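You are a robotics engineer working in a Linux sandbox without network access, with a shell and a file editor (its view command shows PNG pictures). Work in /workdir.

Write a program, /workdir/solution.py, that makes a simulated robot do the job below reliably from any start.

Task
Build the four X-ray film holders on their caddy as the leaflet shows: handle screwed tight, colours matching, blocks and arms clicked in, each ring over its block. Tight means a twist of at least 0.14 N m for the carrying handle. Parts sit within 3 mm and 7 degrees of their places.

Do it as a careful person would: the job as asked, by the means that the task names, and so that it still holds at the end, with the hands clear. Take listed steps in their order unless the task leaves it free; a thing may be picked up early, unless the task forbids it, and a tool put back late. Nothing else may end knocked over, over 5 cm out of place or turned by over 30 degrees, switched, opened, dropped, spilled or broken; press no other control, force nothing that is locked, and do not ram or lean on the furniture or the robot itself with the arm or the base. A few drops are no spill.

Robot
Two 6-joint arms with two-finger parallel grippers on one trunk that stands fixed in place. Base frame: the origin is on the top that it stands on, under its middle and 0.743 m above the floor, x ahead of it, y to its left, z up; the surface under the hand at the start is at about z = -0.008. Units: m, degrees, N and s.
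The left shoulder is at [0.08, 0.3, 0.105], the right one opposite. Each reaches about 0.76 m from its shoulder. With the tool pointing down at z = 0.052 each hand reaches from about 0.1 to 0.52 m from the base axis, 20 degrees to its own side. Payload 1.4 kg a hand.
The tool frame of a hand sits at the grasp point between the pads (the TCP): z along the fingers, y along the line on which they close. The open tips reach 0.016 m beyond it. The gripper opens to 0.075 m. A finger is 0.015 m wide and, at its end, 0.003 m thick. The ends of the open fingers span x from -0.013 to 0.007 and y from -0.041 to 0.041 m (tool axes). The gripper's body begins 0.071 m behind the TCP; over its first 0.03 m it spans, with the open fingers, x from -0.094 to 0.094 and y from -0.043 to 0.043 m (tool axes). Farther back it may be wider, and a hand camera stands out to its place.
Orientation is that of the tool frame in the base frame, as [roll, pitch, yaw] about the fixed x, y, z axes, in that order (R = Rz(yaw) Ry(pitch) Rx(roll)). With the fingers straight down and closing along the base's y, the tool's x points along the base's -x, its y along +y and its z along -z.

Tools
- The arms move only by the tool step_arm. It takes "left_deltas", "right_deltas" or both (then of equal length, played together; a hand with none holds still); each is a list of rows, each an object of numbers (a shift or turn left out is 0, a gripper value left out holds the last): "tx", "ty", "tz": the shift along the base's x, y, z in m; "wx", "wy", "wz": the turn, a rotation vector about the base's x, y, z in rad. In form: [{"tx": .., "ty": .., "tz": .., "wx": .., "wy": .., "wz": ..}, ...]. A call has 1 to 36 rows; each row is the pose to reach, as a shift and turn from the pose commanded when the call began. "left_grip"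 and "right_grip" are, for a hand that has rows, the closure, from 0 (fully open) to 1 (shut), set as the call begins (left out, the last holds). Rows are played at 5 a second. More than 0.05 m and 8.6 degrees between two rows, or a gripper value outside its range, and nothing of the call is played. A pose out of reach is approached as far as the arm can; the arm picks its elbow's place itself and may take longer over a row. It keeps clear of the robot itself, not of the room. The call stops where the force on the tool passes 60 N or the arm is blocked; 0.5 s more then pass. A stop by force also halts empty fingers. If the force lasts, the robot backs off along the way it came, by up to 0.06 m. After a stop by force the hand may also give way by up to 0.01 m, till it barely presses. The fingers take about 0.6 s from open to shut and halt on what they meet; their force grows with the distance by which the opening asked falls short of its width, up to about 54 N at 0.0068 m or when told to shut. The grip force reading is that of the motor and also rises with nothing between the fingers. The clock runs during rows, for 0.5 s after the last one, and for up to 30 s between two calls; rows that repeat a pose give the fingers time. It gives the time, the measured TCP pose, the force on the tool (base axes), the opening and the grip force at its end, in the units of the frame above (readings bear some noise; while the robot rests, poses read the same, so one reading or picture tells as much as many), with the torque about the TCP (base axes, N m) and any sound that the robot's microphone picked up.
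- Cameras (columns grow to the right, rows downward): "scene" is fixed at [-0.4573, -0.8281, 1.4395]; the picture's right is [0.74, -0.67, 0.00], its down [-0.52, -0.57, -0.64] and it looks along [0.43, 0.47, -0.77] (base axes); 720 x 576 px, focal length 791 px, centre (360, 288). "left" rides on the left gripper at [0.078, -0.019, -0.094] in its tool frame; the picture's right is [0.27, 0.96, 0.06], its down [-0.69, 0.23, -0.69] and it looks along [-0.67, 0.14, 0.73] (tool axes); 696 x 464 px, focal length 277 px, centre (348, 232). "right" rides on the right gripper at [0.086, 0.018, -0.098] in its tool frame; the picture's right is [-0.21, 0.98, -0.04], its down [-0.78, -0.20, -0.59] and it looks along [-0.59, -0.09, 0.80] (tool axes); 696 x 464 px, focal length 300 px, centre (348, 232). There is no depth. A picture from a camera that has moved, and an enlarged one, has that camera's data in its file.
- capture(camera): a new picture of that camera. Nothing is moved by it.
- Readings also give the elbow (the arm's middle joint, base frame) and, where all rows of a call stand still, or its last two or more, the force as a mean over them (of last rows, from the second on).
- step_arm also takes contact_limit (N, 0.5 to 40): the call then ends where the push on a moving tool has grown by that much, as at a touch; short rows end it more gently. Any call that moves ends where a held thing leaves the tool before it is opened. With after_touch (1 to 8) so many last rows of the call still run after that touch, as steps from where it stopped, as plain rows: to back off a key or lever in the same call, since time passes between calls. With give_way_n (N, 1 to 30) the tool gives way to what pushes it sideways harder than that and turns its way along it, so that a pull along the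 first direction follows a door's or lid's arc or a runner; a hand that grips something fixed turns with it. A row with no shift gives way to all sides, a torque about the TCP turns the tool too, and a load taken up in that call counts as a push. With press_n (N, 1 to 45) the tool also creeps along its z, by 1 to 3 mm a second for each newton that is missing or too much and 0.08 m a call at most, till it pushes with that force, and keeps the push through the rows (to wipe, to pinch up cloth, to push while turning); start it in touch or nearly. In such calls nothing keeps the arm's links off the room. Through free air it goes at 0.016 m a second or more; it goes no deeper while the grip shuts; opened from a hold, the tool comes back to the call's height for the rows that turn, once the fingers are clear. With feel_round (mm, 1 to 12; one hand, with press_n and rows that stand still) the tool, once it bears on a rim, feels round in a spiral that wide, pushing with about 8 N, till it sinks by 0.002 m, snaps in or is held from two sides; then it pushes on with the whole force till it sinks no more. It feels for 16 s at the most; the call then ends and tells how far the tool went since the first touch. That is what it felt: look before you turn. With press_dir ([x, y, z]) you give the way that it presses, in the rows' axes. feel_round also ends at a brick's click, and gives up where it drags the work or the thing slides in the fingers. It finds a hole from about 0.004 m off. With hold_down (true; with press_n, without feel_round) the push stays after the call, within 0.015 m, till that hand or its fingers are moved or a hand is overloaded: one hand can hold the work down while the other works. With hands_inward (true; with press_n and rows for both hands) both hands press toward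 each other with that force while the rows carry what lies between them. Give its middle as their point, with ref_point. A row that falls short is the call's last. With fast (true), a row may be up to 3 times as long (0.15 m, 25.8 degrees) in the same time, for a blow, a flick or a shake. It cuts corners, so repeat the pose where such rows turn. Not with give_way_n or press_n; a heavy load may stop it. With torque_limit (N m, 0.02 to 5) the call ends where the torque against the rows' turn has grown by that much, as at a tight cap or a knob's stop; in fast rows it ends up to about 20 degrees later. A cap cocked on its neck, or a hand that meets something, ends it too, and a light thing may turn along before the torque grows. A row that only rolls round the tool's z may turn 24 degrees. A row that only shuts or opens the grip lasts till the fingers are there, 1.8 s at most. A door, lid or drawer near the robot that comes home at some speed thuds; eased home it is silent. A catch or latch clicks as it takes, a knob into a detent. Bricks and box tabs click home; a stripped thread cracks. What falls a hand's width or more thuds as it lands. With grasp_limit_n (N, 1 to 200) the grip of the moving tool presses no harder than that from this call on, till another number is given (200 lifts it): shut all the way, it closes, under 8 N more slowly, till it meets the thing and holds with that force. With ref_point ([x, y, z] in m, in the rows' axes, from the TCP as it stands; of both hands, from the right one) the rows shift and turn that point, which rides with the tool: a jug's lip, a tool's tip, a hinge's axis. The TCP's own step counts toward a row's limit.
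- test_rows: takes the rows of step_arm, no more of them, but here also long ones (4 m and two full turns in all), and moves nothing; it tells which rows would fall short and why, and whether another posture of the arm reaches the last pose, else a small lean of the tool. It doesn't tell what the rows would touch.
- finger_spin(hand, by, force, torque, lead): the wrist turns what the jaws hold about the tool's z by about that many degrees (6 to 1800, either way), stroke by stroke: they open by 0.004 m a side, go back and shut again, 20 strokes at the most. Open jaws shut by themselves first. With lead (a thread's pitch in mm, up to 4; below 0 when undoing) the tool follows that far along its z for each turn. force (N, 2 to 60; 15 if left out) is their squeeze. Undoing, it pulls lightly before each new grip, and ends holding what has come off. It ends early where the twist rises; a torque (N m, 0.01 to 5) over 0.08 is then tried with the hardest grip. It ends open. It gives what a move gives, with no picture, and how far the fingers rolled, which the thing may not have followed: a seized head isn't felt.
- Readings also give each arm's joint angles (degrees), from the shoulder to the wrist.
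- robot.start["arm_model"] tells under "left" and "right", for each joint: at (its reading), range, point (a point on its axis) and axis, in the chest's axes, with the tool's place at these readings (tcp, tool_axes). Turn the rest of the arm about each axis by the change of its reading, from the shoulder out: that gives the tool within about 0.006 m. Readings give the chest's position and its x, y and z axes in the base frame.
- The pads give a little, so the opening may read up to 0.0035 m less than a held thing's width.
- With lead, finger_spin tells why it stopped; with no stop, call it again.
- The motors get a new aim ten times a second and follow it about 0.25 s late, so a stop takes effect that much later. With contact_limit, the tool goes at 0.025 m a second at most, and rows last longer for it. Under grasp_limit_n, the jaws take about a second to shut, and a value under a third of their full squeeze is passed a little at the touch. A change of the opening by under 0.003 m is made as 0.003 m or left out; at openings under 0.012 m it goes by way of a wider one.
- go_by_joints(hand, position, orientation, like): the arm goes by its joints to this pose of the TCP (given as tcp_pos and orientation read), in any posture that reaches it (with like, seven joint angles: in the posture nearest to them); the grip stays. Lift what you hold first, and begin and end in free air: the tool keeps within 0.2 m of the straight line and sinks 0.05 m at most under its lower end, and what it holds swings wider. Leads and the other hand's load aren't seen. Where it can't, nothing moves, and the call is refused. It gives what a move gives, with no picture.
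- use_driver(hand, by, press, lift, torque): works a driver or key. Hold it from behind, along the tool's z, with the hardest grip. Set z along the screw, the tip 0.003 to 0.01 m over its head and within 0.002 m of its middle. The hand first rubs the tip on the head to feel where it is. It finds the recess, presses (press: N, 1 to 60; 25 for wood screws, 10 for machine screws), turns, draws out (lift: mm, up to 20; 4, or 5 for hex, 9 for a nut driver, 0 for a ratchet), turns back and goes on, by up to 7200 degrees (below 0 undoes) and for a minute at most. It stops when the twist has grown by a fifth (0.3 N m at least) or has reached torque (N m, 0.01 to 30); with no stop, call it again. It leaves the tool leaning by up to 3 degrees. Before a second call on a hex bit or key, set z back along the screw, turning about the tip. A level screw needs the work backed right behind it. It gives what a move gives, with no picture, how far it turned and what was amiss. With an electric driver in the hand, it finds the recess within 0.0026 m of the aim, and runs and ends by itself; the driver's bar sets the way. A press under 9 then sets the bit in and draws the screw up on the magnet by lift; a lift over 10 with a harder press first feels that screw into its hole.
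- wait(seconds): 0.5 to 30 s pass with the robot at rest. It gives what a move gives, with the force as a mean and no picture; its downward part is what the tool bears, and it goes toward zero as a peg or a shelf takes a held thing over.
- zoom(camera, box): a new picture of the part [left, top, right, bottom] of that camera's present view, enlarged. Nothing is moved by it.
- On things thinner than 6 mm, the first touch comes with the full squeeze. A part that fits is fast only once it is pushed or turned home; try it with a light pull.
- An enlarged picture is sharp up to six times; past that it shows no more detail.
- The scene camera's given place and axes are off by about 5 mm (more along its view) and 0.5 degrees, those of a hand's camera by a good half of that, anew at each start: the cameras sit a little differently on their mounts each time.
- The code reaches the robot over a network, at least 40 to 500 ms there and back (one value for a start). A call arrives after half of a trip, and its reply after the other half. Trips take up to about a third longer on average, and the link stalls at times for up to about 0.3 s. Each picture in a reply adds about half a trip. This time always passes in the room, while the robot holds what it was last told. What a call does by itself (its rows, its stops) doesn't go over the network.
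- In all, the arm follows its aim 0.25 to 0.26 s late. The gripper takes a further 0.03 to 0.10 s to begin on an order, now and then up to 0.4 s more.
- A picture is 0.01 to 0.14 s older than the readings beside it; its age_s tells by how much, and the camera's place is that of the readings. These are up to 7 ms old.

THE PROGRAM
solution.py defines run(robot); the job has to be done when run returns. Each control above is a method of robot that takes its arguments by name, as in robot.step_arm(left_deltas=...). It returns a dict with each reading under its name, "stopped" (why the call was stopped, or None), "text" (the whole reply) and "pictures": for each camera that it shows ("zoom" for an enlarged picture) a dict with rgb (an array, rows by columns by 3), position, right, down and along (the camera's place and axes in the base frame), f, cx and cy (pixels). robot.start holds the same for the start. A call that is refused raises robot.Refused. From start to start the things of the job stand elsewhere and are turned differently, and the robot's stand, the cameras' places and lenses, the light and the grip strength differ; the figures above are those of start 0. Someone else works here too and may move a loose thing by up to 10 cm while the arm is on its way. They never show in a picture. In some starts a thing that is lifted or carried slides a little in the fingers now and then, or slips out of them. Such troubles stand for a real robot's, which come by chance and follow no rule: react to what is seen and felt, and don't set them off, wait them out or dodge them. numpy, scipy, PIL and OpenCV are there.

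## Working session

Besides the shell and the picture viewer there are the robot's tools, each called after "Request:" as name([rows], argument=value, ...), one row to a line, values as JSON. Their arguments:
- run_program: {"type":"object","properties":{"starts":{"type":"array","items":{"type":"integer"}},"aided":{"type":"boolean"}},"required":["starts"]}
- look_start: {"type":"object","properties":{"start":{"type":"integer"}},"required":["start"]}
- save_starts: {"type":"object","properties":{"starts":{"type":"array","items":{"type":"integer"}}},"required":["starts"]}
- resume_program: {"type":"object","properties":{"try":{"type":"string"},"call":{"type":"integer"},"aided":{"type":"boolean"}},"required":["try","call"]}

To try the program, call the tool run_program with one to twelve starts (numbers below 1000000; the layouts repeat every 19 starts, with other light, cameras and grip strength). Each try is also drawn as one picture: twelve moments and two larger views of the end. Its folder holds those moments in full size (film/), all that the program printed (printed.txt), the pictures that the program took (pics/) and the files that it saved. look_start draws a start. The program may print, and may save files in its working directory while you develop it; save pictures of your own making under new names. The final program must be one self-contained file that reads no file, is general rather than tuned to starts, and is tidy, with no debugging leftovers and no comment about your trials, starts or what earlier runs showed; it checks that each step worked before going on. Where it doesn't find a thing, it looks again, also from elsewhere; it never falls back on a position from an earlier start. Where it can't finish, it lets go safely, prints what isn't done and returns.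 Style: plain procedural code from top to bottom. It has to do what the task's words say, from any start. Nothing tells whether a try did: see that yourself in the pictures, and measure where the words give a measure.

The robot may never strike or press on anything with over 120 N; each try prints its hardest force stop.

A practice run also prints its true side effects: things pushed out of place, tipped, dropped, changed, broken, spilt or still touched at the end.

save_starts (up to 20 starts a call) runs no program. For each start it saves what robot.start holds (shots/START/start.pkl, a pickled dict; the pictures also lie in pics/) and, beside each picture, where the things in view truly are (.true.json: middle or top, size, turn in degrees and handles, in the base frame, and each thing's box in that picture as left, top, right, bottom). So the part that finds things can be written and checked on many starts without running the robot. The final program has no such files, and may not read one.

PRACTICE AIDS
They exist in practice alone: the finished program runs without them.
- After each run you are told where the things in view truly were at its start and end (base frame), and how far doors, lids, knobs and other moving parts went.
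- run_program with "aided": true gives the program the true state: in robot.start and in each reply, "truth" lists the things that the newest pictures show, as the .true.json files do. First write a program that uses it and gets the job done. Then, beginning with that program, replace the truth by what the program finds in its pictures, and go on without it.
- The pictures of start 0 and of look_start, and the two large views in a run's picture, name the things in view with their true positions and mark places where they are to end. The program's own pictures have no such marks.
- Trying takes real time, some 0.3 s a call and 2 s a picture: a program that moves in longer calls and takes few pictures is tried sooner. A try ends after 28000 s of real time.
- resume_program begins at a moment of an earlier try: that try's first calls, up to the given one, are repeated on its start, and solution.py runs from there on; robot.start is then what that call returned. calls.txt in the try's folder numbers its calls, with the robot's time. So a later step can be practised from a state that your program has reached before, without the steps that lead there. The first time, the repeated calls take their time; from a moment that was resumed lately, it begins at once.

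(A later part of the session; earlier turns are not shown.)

```bash
cd /workdir/dev; cat src/80_plan.py src/85_touch.py src/88_check.py
```

```text
# ---------------------------------------------------------------- planning the grasps

SPARE = 4.5 * MM        # between each open finger and the part
HOVER = 24 * MM
REGRASP_COST = 2.0
ENTRY = {"handle": STUD_HIGH, "block": 4.8, "arm": PEG, "ring": ROD_TOP - COLLAR_TOP}
PINCHES = ((0.5, 3, 0), (1.5, 7, 0.1), (4, 9.5, 0.4), (-2, 9.5, 0.4))       # x and z on the pads, and a cost
HAND_CORNERS = np.c_[np.array([(7, 0, 12), (-4, 0, 12), (-93, 0, -55), (95, 0, -95)]) * MM, np.ones(4)]


def seat_on_caddy(kind, colour):
    """Where a part belongs, in the caddy's frame and in mm."""
    if kind == "handle":
        return pose()
    T = pose([*POCKET_AT * CORNER[colour], 0]) @ turn(Z, CORNER[colour][1] * 90 * DEG)
    return T @ pose({"block": (0, 0, 0), "arm": (POST_OUT, 0, POST_TOP),
                     "ring": (POST_OUT + CRANK, 0, POST_TOP + COLLAR_TOP)}[kind])


def seat_of(part):
    T = seat_on_caddy(part["kind"], part["colour"])
    return on_caddy(*T[:3, 3]) @ pose(R=T[:3, :3])


def entry_of(part):
    """How far a part goes down from where it first meets its seat."""
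    return ENTRY[part["kind"]] * S["scale"] * MM


def nose_of(part):
    """The point of a part that meets its seat first."""
    return -Z * (part["kind"] == "arm") * PEG * S["scale"] * MM


def grip_sites(kind, colour):
    """Where a part can be held: point, turn of the closing line from y, width, cost, further cost of mounting it so."""
    if kind == "handle":
        return [((0, 0, 124), heading, 28, 0, 0) for heading in range(0, 180, 15)]
    if kind == "block":
        x, y = BLOCK_FOOT[colour]
        return [((POST_OUT, 0, 24), 0, 20, 0, 0), ((POST_OUT, 0, 24), 90, 13, 0, 0),
                ((0, 0, 2), 0, y, 0.6, np.inf), ((0, 0, 2), 90, x, 0.6, np.inf)]
    if kind == "arm":
        collar = (CRANK, 0, COLLAR_TOP - 2.5)
        return [((0, 0, 9), 0, 16, 0, 0), ((0, 0, 13), 90, 14, 0.1, 0), (collar, 0, 11, 0.3, 0.3), (collar, 90, 11, 0.3, 0)]
    wall = [((31 * np.sin(a * DEG) - POST_OUT - CRANK, -31 * np.cos(a * DEG), 4), a, 6, 0.6, np.inf) for a in range(-180, 1, 45)]
    return [((0, 0, 8), 0, 13.8, 0, 0), ((0, 0, 12), 90, 13.8, 0.3, 0)] + wall


def make_grasps(part):
    """All ways to hold a part: the tool's poses in its frame, the widths, and the two costs."""
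    rows = [(pose(np.array(point) * S["scale"] * MM) @ turn(Z, (heading + flip) * DEG) @ turn(Y, lean * DEG)
             @ pose([-x * MM, 0, -z * MM]), width * S["scale"] * MM, cost + loose, mounting)
            for point, heading, width, cost, mounting in grip_sites(part["kind"], part["colour"])
            for flip in (0, 180) for lean in np.arange(0, 360, 7.5)
            for x, z, loose in PINCHES[:1 if part["kind"] == "handle" else None]]
    return [np.array(column) for column in zip(*rows)]


def way_out(T):
    """The direction in which the fingers leave a grasp: upward, along the pads."""
    return unit(Z - T[..., :3, 1] * T[..., 2:3, 1])


def squeeze_cost(gap, least, ample):
    return np.where(gap < least, np.inf, np.clip((ample - gap) / (ample - least), 0, 1) ** 2)


def crowding(hand, q, opening, part, poses):
    """The cost of the hand's nearness to other things, and to the part at its poses, over the steps of each way."""
    balls = tool_balls(hand, opening)
    tips = balls[:, 2] > -16 * MM
    obstacles = standing([part["name"]]) + arm_bulk(OTHER[hand], resting_posture(OTHER[hand]))
    T = forward(hand, q)
    tip_gap = gaps_to(obstacles, place(T.reshape(-1, 4, 4), balls[tips, :3]), balls[tips, 3])
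    arm_gap = clearance(hand, q.reshape(-1, 6), balls[~tips], obstacles)
    own_gap = gaps_to([(part["body"], pose())], place((inv(poses) @ T).reshape(-1, 4, 4), balls[:, :3]), balls[:, 3])
    shut = hand_balls(hand, opening - 2 * SPARE + 3 * MM)
    pad_gap = gaps_to([(part["body"], pose())], place(inv(poses) @ T[0], shut[:, :3]), shut[:, 3])
    cost = (squeeze_cost(tip_gap, 0.2 * MM, 2.5 * MM) + 1.5 * squeeze_cost(arm_gap, MM, 12 * MM)
            + squeeze_cost(own_gap, 0.5 * MM, 3 * MM))
    return np.where(pad_gap > 0, cost.reshape(q.shape[:2]).max(0), np.inf)


def hold_costs(part, poses, lifts, wanted=True):
    """For poses of a part, the cost of each hand holding it there by each grasp; inf where that was not found possible."""
    grasps, widths, costs, _ = part["grasps"]
    total = np.full((len(poses), len(HANDS), len(grasps)), np.inf)
    heights = np.einsum("nc,gck->ngk", poses[:, 2], grasps)
    likely = ((heights[..., 2] < -0.25) & (np.abs(heights[..., 1]) < 0.65)
              & ((heights @ HAND_CORNERS.T).min(-1) > S["things"]["table"]["T"][2, 3]))
    for h, hand in enumerate(HANDS):
        i, g = DICE.permutation(np.argwhere(likely & np.broadcast_to(wanted, total.shape)[:, h]))[:20000].T
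        T = poses[i] @ grasps[g]
        rise = np.broadcast_to(lifts, len(poses))[i, None] * way_out(T)
        q, room = postures(hand, pose(np.multiply.outer([0, 0.4, 1], rise)) @ T)
        cost = costs[g] + squeeze_cost(room.min(0), 3 * DEG, 12 * DEG) + 0.4 * (1 + T[:, 2, 2]) + 3 * T[:, 2, 1] ** 2
        reached = np.flatnonzero(np.isfinite(cost))[:1500]
        for width in np.unique(widths[g[reached]]):
            k = reached[widths[g[reached]] == width]
            total[i[k], h, g[k]] = cost[k] + crowding(hand, q[:, k], width + 2 * SPARE, part, poses[i[k]])
    return total


def blindness(part):
    """For each hand and grasp, the cost of how badly the camera sees the nose of the held part."""
    noses, costs = place(inv(part["grasps"][0]), nose_of(part)), []
    for hand in HANDS:
        view = dict(S[hand]["lens"], camera=S[hand]["mount"])
        pixels = project(view, noses)[0]
        fingers = [(shape(finger_solids(11), 1.0, 1.0), pose(), 0.0)]
        covered = hidden(view["camera"][:3, 3], noses, fingers) & (part["kind"] in ("arm", "handle"))
        costs.append(2 * np.minimum(squeeze_cost(np.minimum(pixels, view["size"] - pixels).min(1), 0, 50), 2) + covered)
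    return np.array(costs) + part["grasps"][3]


def mounting_costs(part):
    seat = seat_of(part)
    costs = hold_costs(part, seat[None], entry_of(part) + HOVER)[0] + blindness(part)
    if part["kind"] == "handle":
        turned = hold_costs(part, seat @ turn(Z, -np.arange(15, 181, 15) * DEG), entry_of(part), np.isfinite(costs))
        costs += 8 / (1 + np.isfinite(turned).cumprod(0).sum(0))
    return costs


def on_floor(part, spots, turns):
    T = pose(spots - place(turns, part["body"]["middle"])) @ turns
    return raised(T, floor_under(spots) - place(T, part["body"]["points"])[..., 2].min(1))


def stops_for(part, count):
    """Free places to put a part down on its way: poses of release and of rest, costs, and the names of the stands."""
    board, body = S["things"]["board"]["T"], part["body"]
    spots = DICE.uniform([0.09, -0.4, 0], [0.48, 0.4, 0], (count, 3)) + board[1, 3] * Y
    spots[::3] = DICE.uniform([0.09, -0.15, 0], [0.25, 0.15, 0], spots[::3].shape)
    steady = [R for R in part["lying"] if part["kind"] != "arm" or abs(R[2, 1]) > 0.9]
    lying = DICE.choice(steady + [pose()] * len(steady) * (part["kind"] != "arm"), count)
    tips = DICE.choice({"block": [0, 12, 25], "ring": [0, 0, 0, 30, 60], "arm": [0, 0, 0, 30, 60], "handle": [0]}[part["kind"]], count)
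    quarters, spins = turn(Z, DICE.integers(4, size=count) * 90 * DEG), turn(Z, DICE.uniform(0, 2 * np.pi, count))
    release = on_floor(part, spots, spins @ turn(X, tips * DEG) @ quarters @ lying)
    rest = on_floor(part, spots, spins @ quarters @ lying)
    rim = spots[:, None] + 1.35 * (place(rest, body["points"]) - spots[:, None])
    level = np.ptp(floor_under(rim.reshape(-1, 3)).reshape(count, -1), axis=1) == 0
    level &= floor_under(spots) <= board[2, 3]
    balls = body_balls(body)
    free = gaps_to(standing([part["name"], "table", "board"]), place(rest, balls[:, :3]), balls[:, 3]) > (10 + tips / 4) * MM
    stops = [(a, b, tip / 30, "") for a, b, tip in zip(release[level & free], rest[level & free], tips[level & free])]
    for name in [name for name in S["things"] if name.startswith("stand") and part["kind"] == "arm"]:
        upright = S["things"][name]["T"] @ turn(Z, np.arange(4) * 90 * DEG)
        gaps = gaps_to(standing([part["name"], name, "table", "board"]), place(upright, balls[:, :3]), balls[:, 3])
        stops += 20 * [(T, T, 0.5, name) for T in upright[gaps > 5 * MM]]
    return [np.array(column) for column in zip(*stops)]


def plan_move(part):
    """The hand, the grasp and the stop (None for the seat) of the first move on a part's best way to its seat."""
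    first = hold_costs(part, part["T"][None], HOVER + entry_of(part) * (part["kind"] == "arm"))[0]
    onward = mounting_costs(part)
    if np.isinf(first).all() or np.isinf(onward).all():
        raise Setback("the %s can't be held %s" % (part["name"], "where it lies" if np.isinf(first).all() else "at its seat"))
    targets = np.full(onward.shape, None)
    for stage in range(1, 6):
        if (first + onward).min() < first.min() + onward.min() + stage * (REGRASP_COST + 0.6):
            break
        release, rest, costs, stands = stops_for(part, 2000)
        lifts = HOVER + entry_of(part) * (stands != "")
        costs = costs + REGRASP_COST + (hold_costs(part, rest, lifts, np.isfinite(onward)) + onward).min((1, 2))
        useful = np.flatnonzero(np.isfinite(costs))
        for wanted in (np.isfinite(first), True) if len(useful) else ():
            puts = hold_costs(part, release[useful], lifts[useful], wanted) + costs[useful, None, None]
            puts[stands[useful] != ""] += blindness(part)
            for h, g in np.argwhere(puts.min(0) < onward):
                k = useful[puts[:, h, g].argmin()]
                onward[h, g], targets[h, g] = puts[:, h, g].min(), dict(release=release[k], rest=rest[k], stand=stands[k])
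            if (first + onward).min() < first.min() + onward.min() + (stage + 1) * (REGRASP_COST + 0.6):
                break
    if np.isinf(first + onward).all():
        raise Setback("no way was found to bring the %s to its seat" % part["name"])
    h, g = np.unravel_index((first + onward).argmin(), onward.shape)
    S["dev"] = (first[h, g], onward[h, g], first.min(), onward.min(), stage)
    return HANDS[h], part["grasps"][0][g], part["grasps"][1][g], targets[h, g]


def plan_release(hand, part):
    """The poses of release and of rest at the handiest free place for a part as it is held now."""
    held = dict(part, grasps=(inv(part["in_hand"])[None], np.array([part["width"] + 2 * MM]), np.zeros(1), None))
    release, rest, costs, stands = stops_for(part, 6000)
    costs = costs + hold_costs(held, release, HOVER)[:, HANDS.index(hand), 0] + np.where(stands != "", np.inf, 0)
    if np.isinf(costs).all():
        raise Setback("there is no place to put the %s down" % part["name"])
    return release[costs.argmin()], rest[costs.argmin()]


def plan_press(part):
    """The hand, the tool's pose in the part's frame and the fingers' edge for pressing on its top with shut fingers."""
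    top = np.array((POST_OUT, 0, POST_TOP) if part["kind"] == "block" else (0, 0, 16)) * S["scale"] * MM
    headings, leans = np.array(list(itertools.product(range(0, 360, 10), (-24, -16, -8, 8, 16, 24, 32)))).T * DEG
    edges = np.where(leans[:, None] > 0, FINGER[0, 2] - 1, FINGER[0, 1] + 1) * X * MM + FINGER[0, 0] * Z * MM
    poses = pose(top) @ turn(Z, headings) @ turn(Y, np.pi - leans) @ pose(-edges)
    shut = dict(part, grasps=(raised(poses, 5 * MM), np.full(len(poses), -2 * SPARE), np.abs(leans), None))
    costs = hold_costs(shut, part["T"][None], HOVER)[0]
    if np.isinf(costs).all():
        raise Setback("the %s can't be pressed" % part["name"])
    costs += [[0.5 * (effort(S[hand]["q"], resting_posture(hand)) < 0.4)] for hand in HANDS]
    h, k = np.unravel_index(costs.argmin(), costs.shape)
    return HANDS[h], poses[k], edges[k]


# ---------------------------------------------------------------- fine moves

RUN_UP = 18 * MM
EASING = (0.6, 1, 1, 0.7, 0.45, 0.3, 0.2, 0.1, 0)
SIDE_STEP = np.array([1.1, 0, 0, 0, 1.7, 1.7]) * DEG
DEAD_BAND = np.array([0.42, 0.2, 0.65, 0.55, 0.5, 0.35]) * DEG
STIFFNESS = np.array([80, 80, 80, 10, 10, 10])       # N m per radian


def reach(hand, T):
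    q, room = postures(hand, T)
    if room.min() < -2 * DEG:
        raise Setback("the %s arm can't reach that far" % hand)
    return q


def run_up(hand, goal):
    """A joint step up and aside from a posture, to the side with the most room."""
    J = jacobian(hand, goal)
    steps = SIDE_STEP * np.array(list(itertools.product((1, -1), [0], [0], [0], (1, -1), (1, -1))))
    sway = norm(steps @ J[:3].T)
    steps = steps + np.linalg.solve(J, [0, 0, RUN_UP, 0, 0, 0])
    gaps = clearance(hand, goal + steps, tool_balls(hand, S[hand]["opening"]), in_the_way(hand))
    fits = joint_room(hand, goal + steps - S[hand]["offsets"]) > 0
    return steps[np.argmax(np.minimum(gaps, 8 * MM) - 0.3 * sway + fits)]


def line_up(hand, T, point, tolerance, bias=None):
    """Comes down to a pose, with friction holding each joint on a known side, until a point of the tool is over its place."""
    goal = reach(hand, T)
    step = run_up(hand, goal)
    bias = np.zeros(6) if bias is None else bias
    for attempt in range(5):
        aim = goal + bias - DEAD_BAND * np.clip(step / DEG, -1, 1)
        play(hand, paced(hand, [aim + step], 0.012)[:-1] + [aim + share * step for share in EASING[1:]])
        rest_in_air(hand)
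        miss = place(tool_pose(hand), point) - place(T, point)
        print("   line", miss * 1000, (aim - S[hand]["q"]) / DEG, step / DEG)
        bias += (goal - S[hand]["q"]) / (1.4 + 0.5 * attempt)
        if norm(miss[:2]) < tolerance * (1 + attempt / 4):
            break


def shift(hand, vector, step=3 * MM):
    """Moves the command along a straight line."""
    shares = np.linspace(0, 1, int(norm(vector) / step) + 2)[1:]
    shares = np.r_[shares[:-1], 1 - shares[0] / 2, 1]
    return play(hand, reach(hand, pose(np.outer(shares, vector)) @ forward(hand, commanded(hand))))


def set_jaws(hand, opening, **options):
    return play(hand, [commanded(hand)] * 2, opening, **options)


def strain(hand, q, force, point):
    """How far the command has to lie from a posture for a point of the tool to push down with a force."""
    T = forward(hand, q)
    wrench = np.r_[-force * Z, np.cross(place(T, point) - T[:3, 3], -force * Z)]
    return jacobian(hand, q).T @ wrench / STIFFNESS


def push(hand, force, point, rows=6):
    """Pushes straight down on what the tool rests on."""
    aim = S[hand]["q"] + strain(hand, S[hand]["q"], force, point)
    return play(hand, list(np.linspace(commanded(hand), aim, rows + 1)[1:]) + [aim])


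def press_home(hand, point):
    """Pushes harder and harder until a click is heard. Tells whether it was."""
    start = S[hand]["q"]
    for force in (12, 22, 30, 37, 43, 48):
        if S["clicked"] or S["reply"]["stopped"] or norm((tool_pose(hand) - forward(hand, start))[:3, 3]) > 15 * MM:
            break
        push(hand, force, point)
        print("   push", force, offset(tool_pose(hand), forward(hand, start)) * U6, S["reply"][hand + "_wrist_force"])
    play(hand, np.linspace(commanded(hand), start, 6)[1:])
    return S["clicked"]


# ---------------------------------------------------------------- close looks

def settled(part, T):
    """A pose moved onto the floor, where it misses it by no more than a picture can tell."""
    hover = hover_of(part["body"], T)
    return raised(T, -hover) if hover < 3 * MM else T


def look_again(hand, part):
    """The pose of a loose part, from a close look at where it was."""
    views = [(photograph(hand, place(part["T"], part["body"]["points"]), 12 * MM), screens_for(hand, [part["name"]]))]
    T, score, _ = best_fit(views, part["body"], [part["T"]], 6 * MM)
    if score < 0.55:
        part.update(T=None, last=part["T"][:3, 3])
        raise Setback("the %s is not where it was" % part["name"])
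    part["T"] = settled(part, T)
    return T


def mounted_parts():
    return [t for t in S["things"].values() if t.get("mounted")]


def work_body():
    """The caddy with all that is mounted on it, as one body."""
    names = [part["name"] for part in mounted_parts()]
    if S.get("work", {}).get("names") != names:
        solids = [(tone, place(seat_on_caddy(part["kind"], part["colour"]), points))
                  for part in mounted_parts() if part["kind"] != "ring" for tone, points in part["solids"]]
        S["work"] = dict(shape(caddy_solids() + solids, S["scale"]), names=names)
    return S["work"]


def find_work(hand, pictures):
    """Corrects the place of the caddy, and of all on it, to what the hand's camera sees from here."""
    caddy, body = S["things"]["caddy"], work_body()
    screens = screens_for(hand, ["caddy"] + body["names"])
    views = [(picture, screens) for picture in pictures]
    height = S["things"]["board"]["T"][2, 3] + CADDY_THICK * S["scale"] * MM
    level = pose([*caddy["T"][:2, 3], height]) @ turn(Z, np.arctan2(caddy["T"][1, 0], caddy["T"][0, 0]))
    T, share, _ = fit(views, body, level, 3 * MM, [2 * MM, 2 * MM, 0.5 * MM, 0.1 * DEG, 0.1 * DEG, DEG])
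    print("   work", offset(T, level) * U6, "%.2f" % share)
    if share < 0.6:
        raise Setback("the caddy is not where it was")
    caddy["T"] = T
    for part in mounted_parts():
        part["T"] = seat_of(part)


def find_stand(hand, pictures, name):
    stand = S["things"][name]
    screens = screens_for(hand, [name])
    T, share, _ = fit([(picture, screens) for picture in pictures], stand["body"], stand["T"], 3 * MM,
                      [2 * MM, 2 * MM, 0.7 * MM, 0.1 * DEG, 0.1 * DEG, 0.3 * DEG])
    print("   stand", offset(T, stand["T"]) * U6, "%.2f" % share)
    return (T if share > 0.5 else stand["T"]) @ stand["quarter"]


def find_in_hand(hand, part, picture):
    """Corrects how a part lies in the fingers."""
    starts = tool_pose(hand) @ turn(Y, np.array([0, 5, -5, 12, -12, 22, -22]) * DEG) @ part["in_hand"]
    views = [(picture, screens_for(hand, [part["name"]]))]
    T, score, _ = best_fit(views, part["body"], starts, 5 * MM, [4 * MM] * 3 + [5 * DEG] * 3, 1.0)
    print("   hand", offset(inv(tool_pose(hand)) @ T, part["in_hand"]) * U6, "%.2f" % score)
    if score < 0.25:
        raise Setback("the %s is not seen in the fingers" % part["name"])
    part["in_hand"] = inv(tool_pose(hand)) @ T


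def take_aim(hand, part, stand, part_too=True):
    """The pose that a held part has to reach, from pictures that show both it and its seat or stand."""
    seat = S["things"][stand]["T"] if stand else seat_of(part)
    points = np.r_[place(tool_pose(hand) @ part["in_hand"], part["body"]["points"]), [seat[:3, 3]]]
    pictures = [photograph(hand, points, 10 * MM), photograph(hand)]
    if part_too:
        find_in_hand(hand, part, pictures[0])
    if stand:
        seat = find_stand(hand, pictures, stand)
        overlay(pictures[0], [(part["body"], tool_pose(hand) @ part["in_hand"]), (S["things"][stand]["body"], seat @ inv(S["things"][stand]["quarter"]))], screens_for(hand, list(S["things"])), part["name"])
        return seat
    find_work(hand, pictures)
    overlay(pictures[0], [(part["body"], tool_pose(hand) @ part["in_hand"]), (work_body(), S["things"]["caddy"]["T"])], screens_for(hand, list(S["things"])), part["name"])
    return seat_of(part)
```

```bash
cd /workdir/dev; cat src/90_steps.py src/92_screw.py src/95_main.py; cat d_common.py d_tail.py mk sub.py
```

```text
# ---------------------------------------------------------------- handling the parts

def held_pose(hand):
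    return tool_pose(hand) @ S[hand]["held"]["in_hand"]


def check_grip(hand):
    part = S[hand]["held"]
    if not -4.5 * MM < S[hand]["opening"] - part["width"] < 2.5 * MM:
        raise Setback("the %s is not in the fingers as it should be" % part["name"])


def check_room(hand, T, opening, part):
    if clearance(hand, reach(hand, T)[None], tool_balls(hand, opening), in_the_way(hand, [part["name"]]))[0] < -1.5 * MM:
        raise Setback("there is no room for the hand at the %s" % part["name"])


def take_hold(hand, part, grasp, width):
    take_turn(hand)
    planned = part["T"] @ grasp
    backs, ups = np.array([(25, 20), (15, 24), (30, 10), (0, 24)]).T * MM
    q, room = postures(hand, pose(np.outer(ups, way_out(planned))) @ planned @ pose(np.outer(backs, -Z)))
    gaps = clearance(hand, np.nan_to_num(q), tool_balls(hand, width + 2 * SPARE), in_the_way(hand))
    travel(hand, q[np.argmax(np.minimum(gaps, TRAVEL_GAP) + (room > DEG))], width + 2 * SPARE)
    seen = look_again(hand, part)
    T = seen @ grasp
    print("   seen", offset(T, planned) * U6, 'open %.1f %.1f' % (S[hand]["opening"] * 1000, (width + 2 * SPARE) * 1000))
    if norm(offset(T, planned) * [1, 1, 1, 0.05, 0.05, 0.05]) > 9 * MM:
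        raise Setback("the %s lies otherwise than it did" % part["name"])
    check_room(hand, part["T"] @ grasp, width + 2 * SPARE, part)
    out = way_out(T)
    line_up(hand, pose(14 * MM * out) @ T, 8 * MM * Z, 1.2 * MM)
    for _ in range(3):
        left = (tool_pose(hand) - T)[:3, 3] @ out
        if left > 0.7 * MM:
            shift(hand, -left * out)
            print("   down", offset(tool_pose(hand), T) * U6)
    set_jaws(hand, 0)
    print("   shut", offset(tool_pose(hand), T) * U6, 'open %.1f %.1f' % (S[hand]["opening"] * 1000, width * 1000))
    slide = offset(inv(tool_pose(hand)) @ T, pose()) * [1, 0, 1, 0, 1, 0]
    part.update(T=None, width=width, in_hand=nudged(pose(), slide) @ inv(grasp))
    S[hand]["held"] = part
    check_grip(hand)


def carry_over(hand, T, height):
    """Carries the held part to a height above a pose."""
    travel(hand, reach(hand, raised(T, height) @ inv(S[hand]["held"]["in_hand"])))
    check_grip(hand)


def let_go(hand, rise):
    """Opens the fingers a little and lifts them clear."""
    part = S[hand]["held"]
    part["T"], S[hand]["held"] = held_pose(hand), None
    set_jaws(hand, part["width"] + 2 * SPARE)
    shift(hand, rise * way_out(tool_pose(hand)), 6 * MM)


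def put_down(hand, part, release, rest):
    carry_over(hand, release, HOVER)
    find_in_hand(hand, part, photograph(hand, place(held_pose(hand), part["body"]["points"]), 10 * MM))
    line_up(hand, raised(release, 6 * MM) @ inv(part["in_hand"]), 8 * MM * Z, 3 * MM)
    shift(hand, (release[2, 3] - held_pose(hand)[2, 3]) * Z)
    print("   put", offset(held_pose(hand), release) * U6)
    let_go(hand, HOVER)
    part["T"] = rest


def height_over(hand, seat):
    nose = nose_of(S[hand]["held"])
    return place(held_pose(hand), nose)[2] - place(seat, nose)[2]


def insert(hand, part, stand=""):
    """Lowers a held part into its seat or into a stand. Returns the pose at which it is home."""
    entry, nose, bias = entry_of(part), nose_of(part), np.zeros(6)
    seat = S["things"][stand]["T"] @ S["things"][stand]["quarter"] if stand else seat_of(part)
    for aside in np.array([(0, 0, 0), (0, 0, 0), (1.5, 0, 0), (-1.5, 0, 0), (0, 1.5, 0), (0, -1.5, 0)]) * MM:
        carry_over(hand, seat, entry + HOVER)
        seat = take_aim(hand, part, stand)
        check_room(hand, seat @ inv(part["in_hand"]), part["width"] + 2 * SPARE, part)
        for _ in range(3):
            over = pose(aside + (entry + 4 * MM) * Z) @ seat
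            line_up(hand, over @ inv(part["in_hand"]), place(part["in_hand"], nose), 0.6 * MM, bias)
            # Close over the caddy the handle's foot mirrors it and has no outline.
            seat = take_aim(hand, part, stand, part["kind"] != "handle")
            miss = place(held_pose(hand), nose) - place(seat, nose) - aside
            print("   miss", miss * 1000, offset(held_pose(hand), seat)[3:] / DEG)
            if norm(miss[:2]) < 0.9 * MM:
                break
        shift(hand, -(miss[2] - entry + min(entry, 12 * MM) + 3 * MM) * Z, 2 * MM)
        print("   in", offset(held_pose(hand), seat) * U6, S["reply"][hand + "_wrist_force"])
        if height_over(hand, seat) < entry - 2 * MM:
            return seat
        shift(hand, (entry + HOVER - place(forward(hand, commanded(hand)) @ part["in_hand"] - seat, nose)[2]) * Z, 5 * MM)
    raise Setback("the %s did not go in" % part["name"])


def lower_home(hand, seat):
    """Slides a part that has entered its seat on down, with a light push at the end."""
    for _ in range(3):
        if height_over(hand, seat) > 1.5 * MM and S["reply"][hand + "_wrist_force"][2] < 12:
            shift(hand, -(height_over(hand, seat) + 2 * MM) * Z)
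            print("   low", offset(held_pose(hand), seat) * U6, S["reply"][hand + "_wrist_force"])


def press_with_tips(part):
    """Presses a block or an arm home with the shut fingers. Tells whether it clicked."""
    hand, pressing, edge = plan_press(part)
    take_turn(hand)
    travel(hand, reach(hand, raised(part["T"] @ pressing, HOVER)), 1e-4)
    find_work(hand, [photograph(hand)])
    line_up(hand, raised(seat_of(part) @ pressing, 8 * MM), edge, 1.2 * MM)
    S["clicked"] = False
    shift(hand, -12 * MM * Z, 2 * MM)
    print("   tips", offset(tool_pose(hand), seat_of(part) @ pressing) * U6, S["reply"][hand + "_wrist_force"])
    clicked = press_home(hand, edge)
    shift(hand, HOVER * Z, 6 * MM)
    return clicked


# ---------------------------------------------------------------- screwing

STROKE_STEP = 7.5 * DEG
TIGHT = 0.14


def round_stud(T, angles):
    stud = pose(S["things"]["caddy"]["T"][:3, 3])
    return stud @ turn(Z, angles) @ inv(stud) @ T


def free_arc(hand, T, sense, opening):
    """The postures through which the tool can swing round the stud from a pose, in one sense."""
    q, room = postures(hand, round_stud(T, sense * STROKE_STEP * np.arange(33)))
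    gaps = clearance(hand, np.nan_to_num(q), tool_balls(hand, opening), in_the_way(hand, ["handle"]))
    return q[:1 + ((room > 3 * DEG) & (gaps > 6 * MM))[1:].cumprod().sum()]


def led(hand, q, force):
    """Commands that take the arm along postures against its friction while it pushes down."""
    lead = DEAD_BAND * np.clip(np.diff(q, axis=0) / (0.3 * DEG), -1, 1)
    return q[1:] + lead + [strain(hand, posture, force, np.zeros(3)) for posture in q[1:]]


def screw_tight(hand, part):
    """Turns the handle on stroke by stroke, until the pads slip on its knob with more than the twist asked for."""
    T, wide = tool_pose(hand), part["width"] + 16 * MM
    twists, turned = [], 0.0
    for stroke in range(30):
        set_jaws(hand, 0, grasp_limit_n=36 if turned < 1500 * DEG else 200)
        check_grip(hand)
        q = free_arc(hand, T, -1, wide)
        for piece in np.array_split(np.arange(1, len(q)), len(q) // 8 + 1) if len(q) > 1 else ():
            twists.append(play(hand, led(hand, q[piece[0] - 1:piece[-1] + 1], 5 if stroke < 3 else 2))[hand + "_torque"][2])
            turned += len(piece) * STROKE_STEP
            if len(twists) > 4 and min(twists[-2:]) > max(np.median(twists[:8]), 0.06) + TIGHT + 0.03:
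                print("   tight", turned / DEG, twists)
                play(hand, [S[hand]["q"]] * 2, grasp_limit_n=200)
                return
        set_jaws(hand, wide)
        q = free_arc(hand, forward(hand, q[-1]), 1, wide)
        if len(q) < 3 or turned > 2600 * DEG:
            break
        play(hand, led(hand, q, 0))
        T = forward(hand, q[-1])
        if abs(T[2, 3] - tool_pose(hand)[2, 3]) > 2 * MM:
            shift(hand, (T[2, 3] - tool_pose(hand)[2, 3]) * Z)
    print("   loose", turned / DEG, twists)
    set_jaws(hand, wide, grasp_limit_n=200)
    raise Setback("the handle did not get tight")


# ---------------------------------------------------------------- the job

def search_for(part):
    """Looks for a part, first round where it last was and then all over the table."""
    spots, views = table_spots(0.03), []
    last = part.get("last", S["things"]["board"]["T"][:3, 3])
    interest = 0.02 + np.exp(-(norm((spots - last)[:, :2]) / 0.12) ** 2)
    keep_above(0.145 if part["kind"] == "handle" else 0.05)
    try:
        for look in range(16):
            survey(nearer_hand(last) if look % 8 < 4 else OTHER[nearer_hand(last)], spots, interest, 1, views, look > 0)
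            if part["kind"] == "handle" and look % 2:
                near = [spot for spot in table_spots(0.005) if norm((spot - last)[:2]) < 0.15 + 0.02 * look]
                find_handle(views[-4:], np.array(near), [pose()] if look < 3 else [*part["lying"], *spun(part["lying"][1:2], 6)])
            if part["T"] is not None:
                return
    finally:
        keep_above(None)
    raise Setback("the %s was not found" % part["name"])


def off_seat(part):
    """How far a part is from its seat: sideways, upward, and by what angle."""
    seat = seat_of(part)
    miss = place(part["T"], nose_of(part)) - place(seat, nose_of(part))
    angle = norm(part["T"][:3, 2] - seat[:3, 2]) if part["kind"] == "handle" else norm(offset(part["T"], seat)[3:])
    return norm(miss[:2]), miss[2], angle


def in_its_seat(part):
    aside, above, angle = off_seat(part)
    return aside < 3.5 * MM and above < (3 if part["kind"] == "ring" else 7) * MM and angle < 10 * DEG


def mount(hand, part):
    """Puts a held part on its seat, makes it fast if that can be done as it is held, and lets go."""
    S["clicked"] = False
    seat = insert(hand, part)
    if part["kind"] == "handle":
        screw_tight(hand, part)
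    else:
        lower_home(hand, seat)
    if part["kind"] == "block":
        press_home(hand, 3 * MM * Z)
    part["fast"] = S["clicked"] or part["kind"] in ("handle", "ring")
    play(hand, [S[hand]["q"]] * 2)
    let_go(hand, entry_of(part) + HOVER)
    part["T"] = seat_of(part)
    if part["kind"] in ("arm", "ring"):
        look_again(hand, part)
        print("   seat", offset(part["T"], seat_of(part)) * U6)


def move_on(part):
    """Makes the next move of a part toward its seat."""
    hand, grasp, width, stop = plan_move(part)
    print("  plan", hand, gdesc(part, grasp, width, stop))
    take_hold(hand, part, grasp, width)
    shift(hand, (HOVER + entry_of(part) * (part["kind"] == "arm")) * Z, 6 * MM)
    check_grip(hand)
    if stop is None:
        mount(hand, part)
    elif stop["stand"]:
        S["things"][stop["stand"]]["quarter"] = inv(S["things"][stop["stand"]]["T"]) @ stop["rest"]
        lower_home(hand, insert(hand, part, stop["stand"]))
        play(hand, [S[hand]["q"]] * 2)
        let_go(hand, entry_of(part) + HOVER)
    else:
        put_down(hand, part, stop["release"], stop["rest"])


def back_off(hand):
    """Lifts a hand straight up, as far as it can, until it has room."""
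    T = tool_pose(hand)
    heights = np.arange(0, 0.07, 0.01)
    q, room = postures(hand, raised(T, heights))
    gaps = clearance(hand, np.nan_to_num(q), moving_balls(hand), in_the_way(hand))
    best = np.argmax(np.minimum(gaps, 15 * MM) + (room > 0).cumprod())
    if best:
        play(hand, q[:best + 1])


def free_hands():
    """After a setback: puts down what a hand still holds, notes what it has lost, and lifts it clear."""
    for hand in HANDS:
        part = S[hand]["held"]
        if part and 2 * MM < S[hand]["opening"] and S["reply"][hand + "_grasp_force"] > 10:
            try:
                back_off(hand)
                find_in_hand(hand, part, photograph(hand, place(held_pose(hand), part["body"]["points"]), 20 * MM))
                part["width"] = S[hand]["opening"] + MM
                put_down(hand, part, *plan_release(hand, part))
            except Setback as setback:
                print(setback)
        if S[hand]["held"]:
            S[hand]["held"] = None
            part.update(T=None, last=tool_pose(hand)[:3, 3])
            set_jaws(hand, S[hand]["opening"] + 2 * SPARE)
        back_off(hand)


def fit_part(part):
    """Brings a part to its seat and makes it fast. Tells whether that worked."""
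    for _ in range(20):
        checkpoint(part["name"])
        try:
            if part["T"] is None:
                search_for(part)
            if not in_its_seat(part):
                move_on(part)
            elif part["fast"] or part["kind"] == "ring":
                part.update(mounted=True, T=seat_of(part))
                return True
            elif part["kind"] == "handle":
                hand, grasp, width, _ = plan_move(part)
                take_hold(hand, part, grasp, width)
                screw_tight(hand, part)
                let_go(hand, HOVER)
                part.update(fast=True, T=seat_of(part))
            else:
                part["fast"] = press_with_tips(part)
        except Setback as setback:
            print("SETBACK", setback)
            free_hands()
    return False


def build():
    for name in ORDER:
        print(name)
        if not S["things"][name]["mounted"] and not fit_part(S["things"][name]):
            raise Setback("the %s could not be fitted" % name)


def run(robot):
    set_up(robot)
    try:
        take_stock()
        build()
    except Setback as setback:
        print("Not done:", setback)
    for hand in HANDS:
        park(hand)
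# ---- dev only
import pickle,time,builtins,sys,os,traceback
_out=open('log.txt','w');_t0=time.time();U6=np.repeat([1000,57.3],3);np.set_printoptions(precision=2,suppress=True,linewidth=220)
def print(*a): builtins.print('%4.0f %4.0f %3d'%(time.time()-_t0,S.get('reply',{}).get('clock',0),S.get('calls',0)),*a,file=_out,flush=True)
_prep=prepared
def prepared(shot,cam):
    p=_prep(shot,cam);p['rgb']=shot['rgb'];p['n']=S.get('calls',0);return p
def overlay(pic,items,screens,tag):
    im=pic['rgb'][:,:,::-1].copy()
    for k,(body,T) in enumerate(items):
        i,o,c=outline(pic,body,T,screens+[(b,t,0.0) for j,(b,t) in enumerate(items) if j!=k],700)
        for u in project(pic,place(T,body['at'][i]))[0]: cv2.circle(im,(int(u[0]*8),int(u[1]*8)),7,(255,0,255),-1,cv2.LINE_AA,3)
    t='%d %s'%(pic['n'],tag);cv2.putText(im,t,(4,18),0,0.6,(0,0,0),3,cv2.LINE_AA);cv2.putText(im,t,(4,18),0,0.6,(0,255,255),1,cv2.LINE_AA)
    os.makedirs('ov',exist_ok=True);cv2.imwrite('ov/%04d.jpg'%pic['n'],im)
class Counted:
    def __init__(s,r): s.r=r;s.start=r.start;s.Refused=r.Refused
    def __getattr__(s,n):
        def f(**k):
            S['calls']=S.get('calls',0)+1;r=getattr(s.r,n)(**k)
            if n=='step_arm':
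                h='left' if 'left_deltas' in k else 'right';row=k[h+'_deltas'][-1]
                cmd=inverse(h,S[h]['base']@inv(S[h]['nominal base'])@nudged(pose_as_read(h,S[h]['command']),list(row.values())))
                _rec.append((S['calls'],h,cmd,read_joints(h,r),np.r_[r[h+'_wrist_force'],r[h+'_torque']],r[h+'_opening'],k.get(h+'_grip'),r[h+'_grasp_force']));pickle.dump(_rec,open('rec.pkl','wb'))
                extra={a:b for a,b in r.items() if not a.startswith(('left','right','chest','clock','text','pictures','truth')) and b}
                if extra: print('   !!',extra)
                open('texts.txt','a').write('== %d\n%s\n'%(S['calls'],r['text']))
            if n in('capture','zoom'):
                h=k['camera'];S.setdefault('cams',{})[S['calls']]=(h,S[h]['q'],lens(h)['camera'],S[h]['opening']);_cams[S['calls']]=S['cams'][S['calls']]+(S[h]['held'] and (S[h]['held']['name'],S[h]['held']['in_hand']),{n:t['T'] for n,t in S['things'].items()});pickle.dump(_cams,open('cams.pkl','wb'))
            return r
        return f
def checkpoint(tag):
    pickle.dump({k:v for k,v in S.items() if k!='robot'},open('S_%04d_%s.pkl'%(S['calls'],tag.replace(' ','_')),'wb'))
_bf=best_fit
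def best_fit(views,body,starts,*a,**k):
    r=_bf(views,body,starts,*a,**k);n=[t['name'] for t in S['things'].values() if t['body'] is body]
    if len(a)<3: print('  fit',n,'%.2f %.2f'%r[1:],r[0][:3,3]*1000,'up',r[0][2,:3]);overlay(views[0][0],[(body,r[0])],views[0][1],'%s %.2f %.2f'%(n,r[1],r[2]))
    return r
_cal=calibrate
def calibrate(*a):
    r=_cal(*a);print('  cal',len(a[0]),r[0][:3,3]*1000,'%.4f %.1f'%r[1:]);return r
def compare(st):
    import json
    tr={t['name']:t for c in ('scene','left','right') for t in json.load(open(f'/workdir/shots/{st}/pics/000_{c}.true.json'))['things']}
    c=tr['holder caddy'];s=tr['film holder work board']['size'][0]/.8;G=pose(c['centre'][:2]+[c['foot_top_z'][0]+.015*s])@turn(Z,(c['yaw']+90)*DEG)@inv(S['things']['caddy']['T'])
    print('scale',s,S['scale'])
    for n,t in tr.items():
        k=n.replace('aiming ','').replace('bite ','').replace('carrying ','');p=S['things'].get(k)
        if p and 'kind' in p: print(k,None if p['T'] is None else ((place(G@p['T'],p['body']['middle'])-t['centre'])*1000,round(np.arccos(p['T'][2,2])/DEG),t['tilt']))
_rec=[];_cams={}
def resume(robot,f):
    import glob
    S.update(pickle.load(open(glob.glob('/workdir/runs/'+f)[0],'rb')));S['robot']=Counted(robot);S.setdefault('clicked',False)
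    keep={n:dict(t) for n,t in S['things'].items()};make_parts()
    for n,t in S['things'].items():
        for k in ('mounted','in_hand','width','last','fast'):
            if k in keep[n]: t[k]=keep[n][k]
    for h in HANDS:
        if S[h]['held']: S[h]['held']=S['things'][S[h]['held']['name']]
def gdesc(p,G,w,stop):
    to=seat_of(p) if stop is None else stop['release'];L=lambda T:-np.arcsin((T@G)[2,0])/DEG
    return 'w%.0f lean %+.0f>%+.0f %s [%.1f %.1f|%.1f %.1f]'%(w/S['scale']*1000,L(p['T']),L(to),'SEAT' if stop is None else stop['stand'] or 'tbl(%d,%d,t%d)'%(*to[:2,3]*100,norm(offset(to,stop['rest'])[3:])/DEG+.5),*S['dev'][:4])
_run=globals().get('main') or run
def run(robot):
    try: _run(robot)
    except Exception: print(traceback.format_exc(limit=-3));builtins.print('CRASH')
#!/bin/sh
cd /workdir/dev; if [ -n "$1" ]; then cat src/*.py d_common.py $1 d_tail.py > ../solution.py; else cat src/*.py > ../solution.py; fi; python3 -m py_compile ../solution.py
def sub(f,a,b):
    f='/workdir/dev/'+f;s=open(f).read();assert s.count(a)==1,(f,s.count(a),a);open(f,'w').write(s.replace(a,b))
```

```bash
cd /workdir/runs/019_start12; ls; cut -c6-190 log.txt | tr -s ' ' | awk '$2>=330 && $2<=470'
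```

```text
S_0080_handle.pkl
S_0159_green_block.pkl
S_0159_handle.pkl
S_0189_green_block.pkl
S_0189_red_block.pkl
S_0213_red_block.pkl
S_0213_yellow_block.pkl
S_0248_blue_block.pkl
S_0248_yellow_block.pkl
S_0262_blue_block.pkl
S_0275_blue_block.pkl
S_0309_blue_block.pkl
S_0309_yellow_arm.pkl
S_0311_yellow_arm.pkl
S_0331_yellow_arm.pkl
S_0335_yellow_arm.pkl
S_0380_blue_arm.pkl
S_0380_yellow_arm.pkl
S_0395_blue_arm.pkl
S_0416_blue_arm.pkl
S_0441_blue_arm.pkl
S_0445_blue_arm.pkl
S_0447_blue_arm.pkl
S_0449_blue_arm.pkl
S_0451_blue_arm.pkl
S_0453_blue_arm.pkl
S_0455_blue_arm.pkl
S_0457_blue_arm.pkl
S_0459_blue_arm.pkl
S_0461_blue_arm.pkl
S_0463_blue_arm.pkl
S_0465_blue_arm.pkl
S_0467_blue_arm.pkl
S_0469_blue_arm.pkl
S_0471_blue_arm.pkl
S_0473_blue_arm.pkl
S_0475_blue_arm.pkl
calls.txt
cams.pkl
film
film.png
log.txt
ov
pics
printed.txt
rec.pkl
solution.py
texts.txt
 729 331 plan right w11 lean +45>+45 SEAT [0.4 0.6|0.2 0.3]
 740 334 fit ['yellow arm'] 0.32 0.00 [353.74 199.63 8.35] up [0.01 0.06 1. ]
 740 334 SETBACK the yellow arm is not where it was
 750 339 fit ['yellow arm'] 0.97 0.38 [351.85 184.31 16.53] up [-0.11 0.01 0.99]
 750 339 plan left w16 lean +16>+23 SEAT [0.4 0.6|0.1 0.3]
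 754 341 fit ['yellow arm'] 1.00 0.00 [352.66 184.13 16.45] up [-0.1 0. 1. ]
 754 341 seen [ 0.54 -0.07 -0.04 -0.28 -0.86 0.37] open 24.1 24.0
 757 342 line [ 0.25 -0.65 2.55] [-0.19 0.79 0.52 -0.43 0.18 0.61] [ 1.12 -1.17 -2.95 4.11 -1.71 -1.68]
 759 343 down [-0.08 -0.48 -1.82 0.07 -0.54 0. ]
 761 344 shut [ 0.4 0.13 -1.89 0.21 -0.61 -0.08] open 14.2 15.0
 768 348 hand [ 0.81 0.02 -0.97 -0.08 0.99 -0.01] 0.54
 768 348 work [-0.43 -0.76 -0.15 0.02 0.08 0.14] 0.92
 772 349 line [ 0.13 1.42 -6.41] [-0.52 -0.73 0.47 -0.44 0.46 0.37] [ 1.14 0.2 -4.42 4.24 -1.71 -1.66]
 775 350 line [-1.07 1.43 -4.68] [-0.62 -0.81 -0.02 -0.23 0.73 0.58] [ 1.14 0.2 -4.42 4.24 -1.71 -1.66]
 778 351 line [ 0.56 -0.74 1.73] [-0.55 -0.89 0.98 -0.81 0.59 0.49] [ 1.14 0.2 -4.42 4.24 -1.71 -1.66]
 782 352 line [-0.04 0.83 -0.13] [-0.66 -0.76 0.52 -0.69 0.75 0.31] [ 1.14 0.2 -4.42 4.24 -1.71 -1.66]
 782 354 hand [ 0.19 -0.05 -0.22 0.03 0.14 -0.16] 0.53
 782 354 work [ 0.44 -0.01 0.03 0.01 0.07 0.05] 0.91
 782 354 miss [-0.57 1.11 16.01] [ 0.18 0.24 -0.01]
 786 355 line [-1.28 0.18 -0.83] [-0.5 -0.71 0.29 -0.56 0.68 0.46] [ 1.14 0.19 -4.41 4.23 -1.71 -1.66]
 789 356 line [ 0.86 0.46 -1.25] [-0.7 -0.7 -0. -0.15 0.78 0.69] [ 1.14 0.19 -4.41 4.23 -1.71 -1.66]
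 792 357 line [-0.28 -0.43 1.15] [-0.55 -0.66 0.34 -0.51 0.73 0.41] [ 1.14 0.19 -4.41 4.23 -1.71 -1.66]
 792 359 hand [-0.2 0.03 0.29 0.13 -0.44 0.12] 0.52
 792 359 work [-0.29 -0.07 -0.01 0.02 0.07 -0.02] 0.90
 792 359 miss [ 0.04 -0.74 17.24] [-0.49 -0.01 -0.37]
 797 360 in [ 0.7 -1.78 11.35 -1.39 -0.8 -0.43] [3.6, -2.5, 7.7]
 802 364 hand [-0.09 0.02 0.14 -0.31 0.14 -0.14] 0.56
 802 364 work [-0.25 0.08 -0.28 0.03 0.08 -0.03] 0.89
 806 365 line [ 0.81 -1.05 5.29] [-0.62 -0.3 0.67 -0.64 0.82 0.39] [ 1.14 0.22 -4.45 4.25 -1.71 -1.66]
 809 366 line [ 0.62 -0.62 5.27] [-0.54 -0.01 1.01 -0.94 0.6 0.29] [ 1.14 0.22 -4.45 4.25 -1.71 -1.66]
 812 367 line [-0.62 0.5 -1.15] [-0.46 0.14 -0.04 -0.19 0.45 0.43] [ 1.14 0.22 -4.45 4.25 -1.71 -1.66]
 812 369 hand [ 0.37 -0.07 -0.56 0.01 0.28 -0.04] 0.52
 812 369 work [ 0.44 0.13 -0.19 0.03 0.09 0.03] 0.90
 812 369 miss [-1.14 0.97 15.34] [ 0.38 -0.21 0.03]
 817 370 line [ 0.66 -0.63 2.72] [-0.52 0.1 0.75 -0.69 0.58 0.19] [ 1.14 0.2 -4.42 4.24 -1.71 -1.66]
 820 371 line [ 0.24 -0.87 1.17] [-0.51 -0.04 1.07 -0.81 0.63 0.4 ] [ 1.14 0.2 -4.42 4.24 -1.71 -1.66]
 823 372 line [-0.51 1.33 -4.33] [-0.6 -0.12 0.16 -0.29 0.68 0.34] [ 1.14 0.2 -4.42 4.24 -1.71 -1.66]
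 826 373 line [ 0.4 -0.13 1.96] [-0.6 -0.14 1.18 -1.05 0.72 0.2 ] [ 1.14 0.2 -4.42 4.24 -1.71 -1.66]
 826 375 hand [-0.43 0.08 0.6 0.29 -0.49 0.15] 0.53
 826 375 work [-0.41 -0.49 0.36 0.01 0.05 0.05] 0.90
 826 375 miss [ 0.75 -0.44 17.21] [-0.51 0.27 -0.41]
 826 376 !! {'heard': 'snap'}
 831 376 in [ 0.01 0.55 -0.48 -0.02 0.18 -0.47] [2.3, -2.6, 4.5]
 836 380 fit ['yellow arm'] 0.95 0.00 [358.54 -75.61 43.8 ] up [ 0.01 -0. 1. ]
 836 380 seat [ 0.45 -0.03 -1.18 -0.45 0.1 -0.21]
 836 380 blue arm
 836 380 plan left w11 lean -17>-11 tbl(11,-7,t0) [0.9 8.0|0.5 0.3]
 849 382 fit ['blue arm'] 0.90 0.00 [347.38 405.55 2.37] up [-0.02 -1. 0.03]
 849 382 seen [-1.31 -0.07 -0.92 0.67 -0.15 -0.07] open 19.1 19.3
 852 383 line [ 0.49 0.14 -0.56] [-0.19 0.28 0.5 -0.24 0.15 0.09] [ 1.05 -2.12 -2.47 4.57 -1.7 1.65]
 854 384 down [ 0.19 -0.17 2.97 0.29 0.02 0.19]
 856 385 down [ 0.12 -0.19 2.77 0.27 0.06 0.18]
 857 386 down [ 0.12 -0.13 2.47 0.22 0. 0.21]
 858 387 shut [ 0.33 -0.24 2.17 0.14 -0.05 0.16] open 9.3 10.3
 870 391 hand [ 0.16 0.04 0.39 1.19 -0.15 0.4 ] 0.41
 874 392 line [ 0.87 1.91 -0.01] [-0.68 0.81 -0.29 0.03 0.54 0.46] [ 1.16 -1.11 -2.37 3.48 -1.69 -1.64]
 876 393 put [ 0.63 0.61 1.32 -0.41 -0.09 0.28]
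 879 395 plan left w11 lean +42>-52 stand 1 [0.9 4.0|0.5 0.3]
 884 397 fit ['blue arm'] 0.97 0.00 [121.99 -75.41 1.71] up [-0.07 -1. 0. ]
 884 397 seen [ 2.4 -0.32 1.02 3.96 4.43 0.47] open 19.4 19.3
 887 398 line [-0.34 2.51 -0.12] [-0.61 0.72 0.08 -0.49 0.61 0.5 ] [ 1.18 -2.26 -2.46 4.74 -1.75 -1.63]
 890 399 line [ 1.56 -0.16 -0.32] [-0.79 0.43 0.26 -0.34 0.65 0.24] [ 1.18 -2.26 -2.46 4.74 -1.75 -1.63]
 894 400 line [-0.73 1.2 -1.11] [-0.67 0.45 0.14 -0.59 0.7 0.21] [ 1.18 -2.26 -2.46 4.74 -1.75 -1.63]
 896 401 down [ 0.16 0.92 1.96 0.21 0.03 -0.15]
 897 402 down [ 0.26 0.93 1.87 0.22 0.02 -0.14]
 898 403 down [ 0.16 1.02 1.75 0.08 -0.06 -0.16]
 900 404 shut [ 0.78 0.56 1.06 0. -0.29 -0.24] open 9.3 10.3
 908 408 hand [ 0.11 -0.96 -0.21 0.97 -0.08 0.82] 0.74
 908 408 stand [-0.29 -0.19 0.09 0. 0.01 -0.01] 1.00
 913 409 line [-0.03 2.65 -0.42] [-0.87 0.3 0.39 -0.42 0.45 -0.63] [ 1.08 -1.93 -1.73 3.63 -1.71 1.67]
 916 410 line [-0.18 -0.68 -1.25] [-0.58 0.22 0.33 -0.14 0.33 -0.47] [ 1.08 -1.93 -1.73 3.63 -1.71 1.67]
 916 412 hand [-0.13 0.05 0.04 0.02 -0.03 -0.11] 0.74
 916 412 stand [-0.26 -0.57 0.25 0. 0.01 -0.02] 1.00
 916 412 miss [-0.27 -0.24 14.69] [ 0.19 -0. -0.06]
 920 413 in [-0.43 -0.27 0.92 0.2 -0.21 -0.02] [0.0, 0.8, 3.3]
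 925 416 plan left w11 lean +8>+7 SEAT [0.3 0.3|0.1 0.3]
 931 418 fit ['blue arm'] 0.95 0.00 [418.49 181.87 18.07] up [-0.11 0. 0.99]
 931 418 seen [-3.55 0.37 -1.79 -0.43 -6.33 -0.21] open 19.1 19.3
 934 419 line [ 0.57 1.13 -1.19] [ 0.15 0.05 0.48 -0.27 -0.4 -0.59] [-1.08 -0.73 -3.31 4.03 1.7 1.72]
 937 420 line [-0.6 0.26 -0.91] [ 0.11 0.2 0.16 -0.08 -0.22 -0.53] [-1.08 -0.73 -3.31 4.03 1.7 1.72]
 939 421 down [ 0.24 0.77 0.97 -0.33 -0.4 0.26]
 941 422 down [-0.07 0.98 0.27 -0.28 -0.36 0.26]
 942 423 shut [-0.27 0.68 0.26 -0.32 -0.3 0.35] open 9.0 10.3
 948 427 hand [ 0.74 1.22 1.27 -1.5 -0.21 0.2 ] 0.80
 948 427 work [-0.5 0.84 0.13 0. -0.01 -0.02] 0.86
 953 428 line [ 0.19 1.1 -6.15] [-0.59 -0.77 0.32 -0.18 0.57 0.26] [ 1.13 0.22 -4.41 4.19 -1.7 -1.67]
 956 429 line [-0.77 0.1 -2.58] [-0.51 -0.46 -0.33 0.24 0.54 0.54] [ 1.13 0.22 -4.41 4.19 -1.7 -1.67]
 959 430 line [-0.71 1.47 -0.55] [-0.8 -0.38 -0.34 0. 0.8 0.46] [ 1.13 0.22 -4.41 4.19 -1.7 -1.67]
 962 431 line [-0.63 0.24 -0.09] [-0.57 -0.35 -0.29 0.01 0.57 0.46] [ 1.13 0.22 -4.41 4.19 -1.7 -1.67]
 962 433 hand [-0.15 -0.21 -0.1 0.27 -0.23 0.14] 0.74
 962 433 work [ 1.33 -0.61 0.56 -0.04 -0.01 0. ] 0.84
 962 433 miss [-1.79 0.56 15.87] [-0.13 -0.23 -0.21]
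 967 434 line [-0.15 0.03 5.01] [-0.67 0.27 -0.09 -0.25 0.71 0.49] [ 1.13 0.25 -4.46 4.21 -1.7 -1.67]
 967 436 hand [ 0.05 -0.07 -0.18 0.13 0.06 -0.17] 0.77
 967 436 work [-1.15 0.35 0.05 -0.01 0.02 -0.12] 0.84
 967 436 miss [ 0.77 -0.31 21.92] [-0.53 -0.36 0.34]
 972 437 in [ 0.44 0.15 0.78 -0.19 -0.46 0.18] [3.9, -2.2, 6.2]
 977 441 fit ['blue arm'] 0.92 0.00 [364.54 45.85 46.23] up [-0.04 -0. 1. ]
 977 441 seat [ 0.28 0.8 1.55 -2.21 0.09 -0.84]
 982 443 work [-1.13 -0.51 -0.38 0.01 0.02 -0.13] 0.84
 985 444 line [ 8.14 2.95 42.62] [-0.66 4.52 3.4 -2.5 -1.49 0.02] [ 1.14 -0.05 -4.01 4.06 -1.7 -1.66]
 989 445 SETBACK the left arm did not get where it was sent
 990 447 work [ 0.28 -0.44 0.02 0. 0. 0.21] 0.17
 990 447 SETBACK the caddy is not where it was
 992 449 work [-0.2 -0.58 0.06 -0. 0.01 0.1 ] 0.18
 992 449 SETBACK the caddy is not where it was
 995 451 work [-0.91 -0.71 0.07 -0. -0. 0.08] 0.19
 995 451 SETBACK the caddy is not where it was
 997 453 work [-1.06 0.09 0.03 -0. -0. 0.14] 0.17
 997 453 SETBACK the caddy is not where it was
 999 455 work [-0.76 -0.15 0.09 -0. 0.01 -0.09] 0.15
 999 455 SETBACK the caddy is not where it was
1001 457 work [-1.17 -0.5 0.15 -0. 0.01 -0.11] 0.18
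1001 457 SETBACK the caddy is not where it was
1003 459 work [-1.04 -0.42 0.16 0. 0.01 -0.06] 0.19
1003 459 SETBACK the caddy is not where it was
1005 461 work [-1.06 -0.42 0.17 0. 0.01 0. ] 0.16
1005 461 SETBACK the caddy is not where it was
1007 463 work [-0.92 -0.37 0.17 0. 0.01 -0.09] 0.19
1007 463 SETBACK the caddy is not where it was
1009 465 work [-1.02 -0.58 0.09 0. -0. -0.01] 0.18
1009 465 SETBACK the caddy is not where it was
1011 467 work [-1.08 -0.32 0.07 -0. 0.02 -0.03] 0.18
1011 467 SETBACK the caddy is not where it was
1013 469 work [-1.26 -0.43 0.08 0. 0. -0.13] 0.18
1013 469 SETBACK the caddy is not where it was
```

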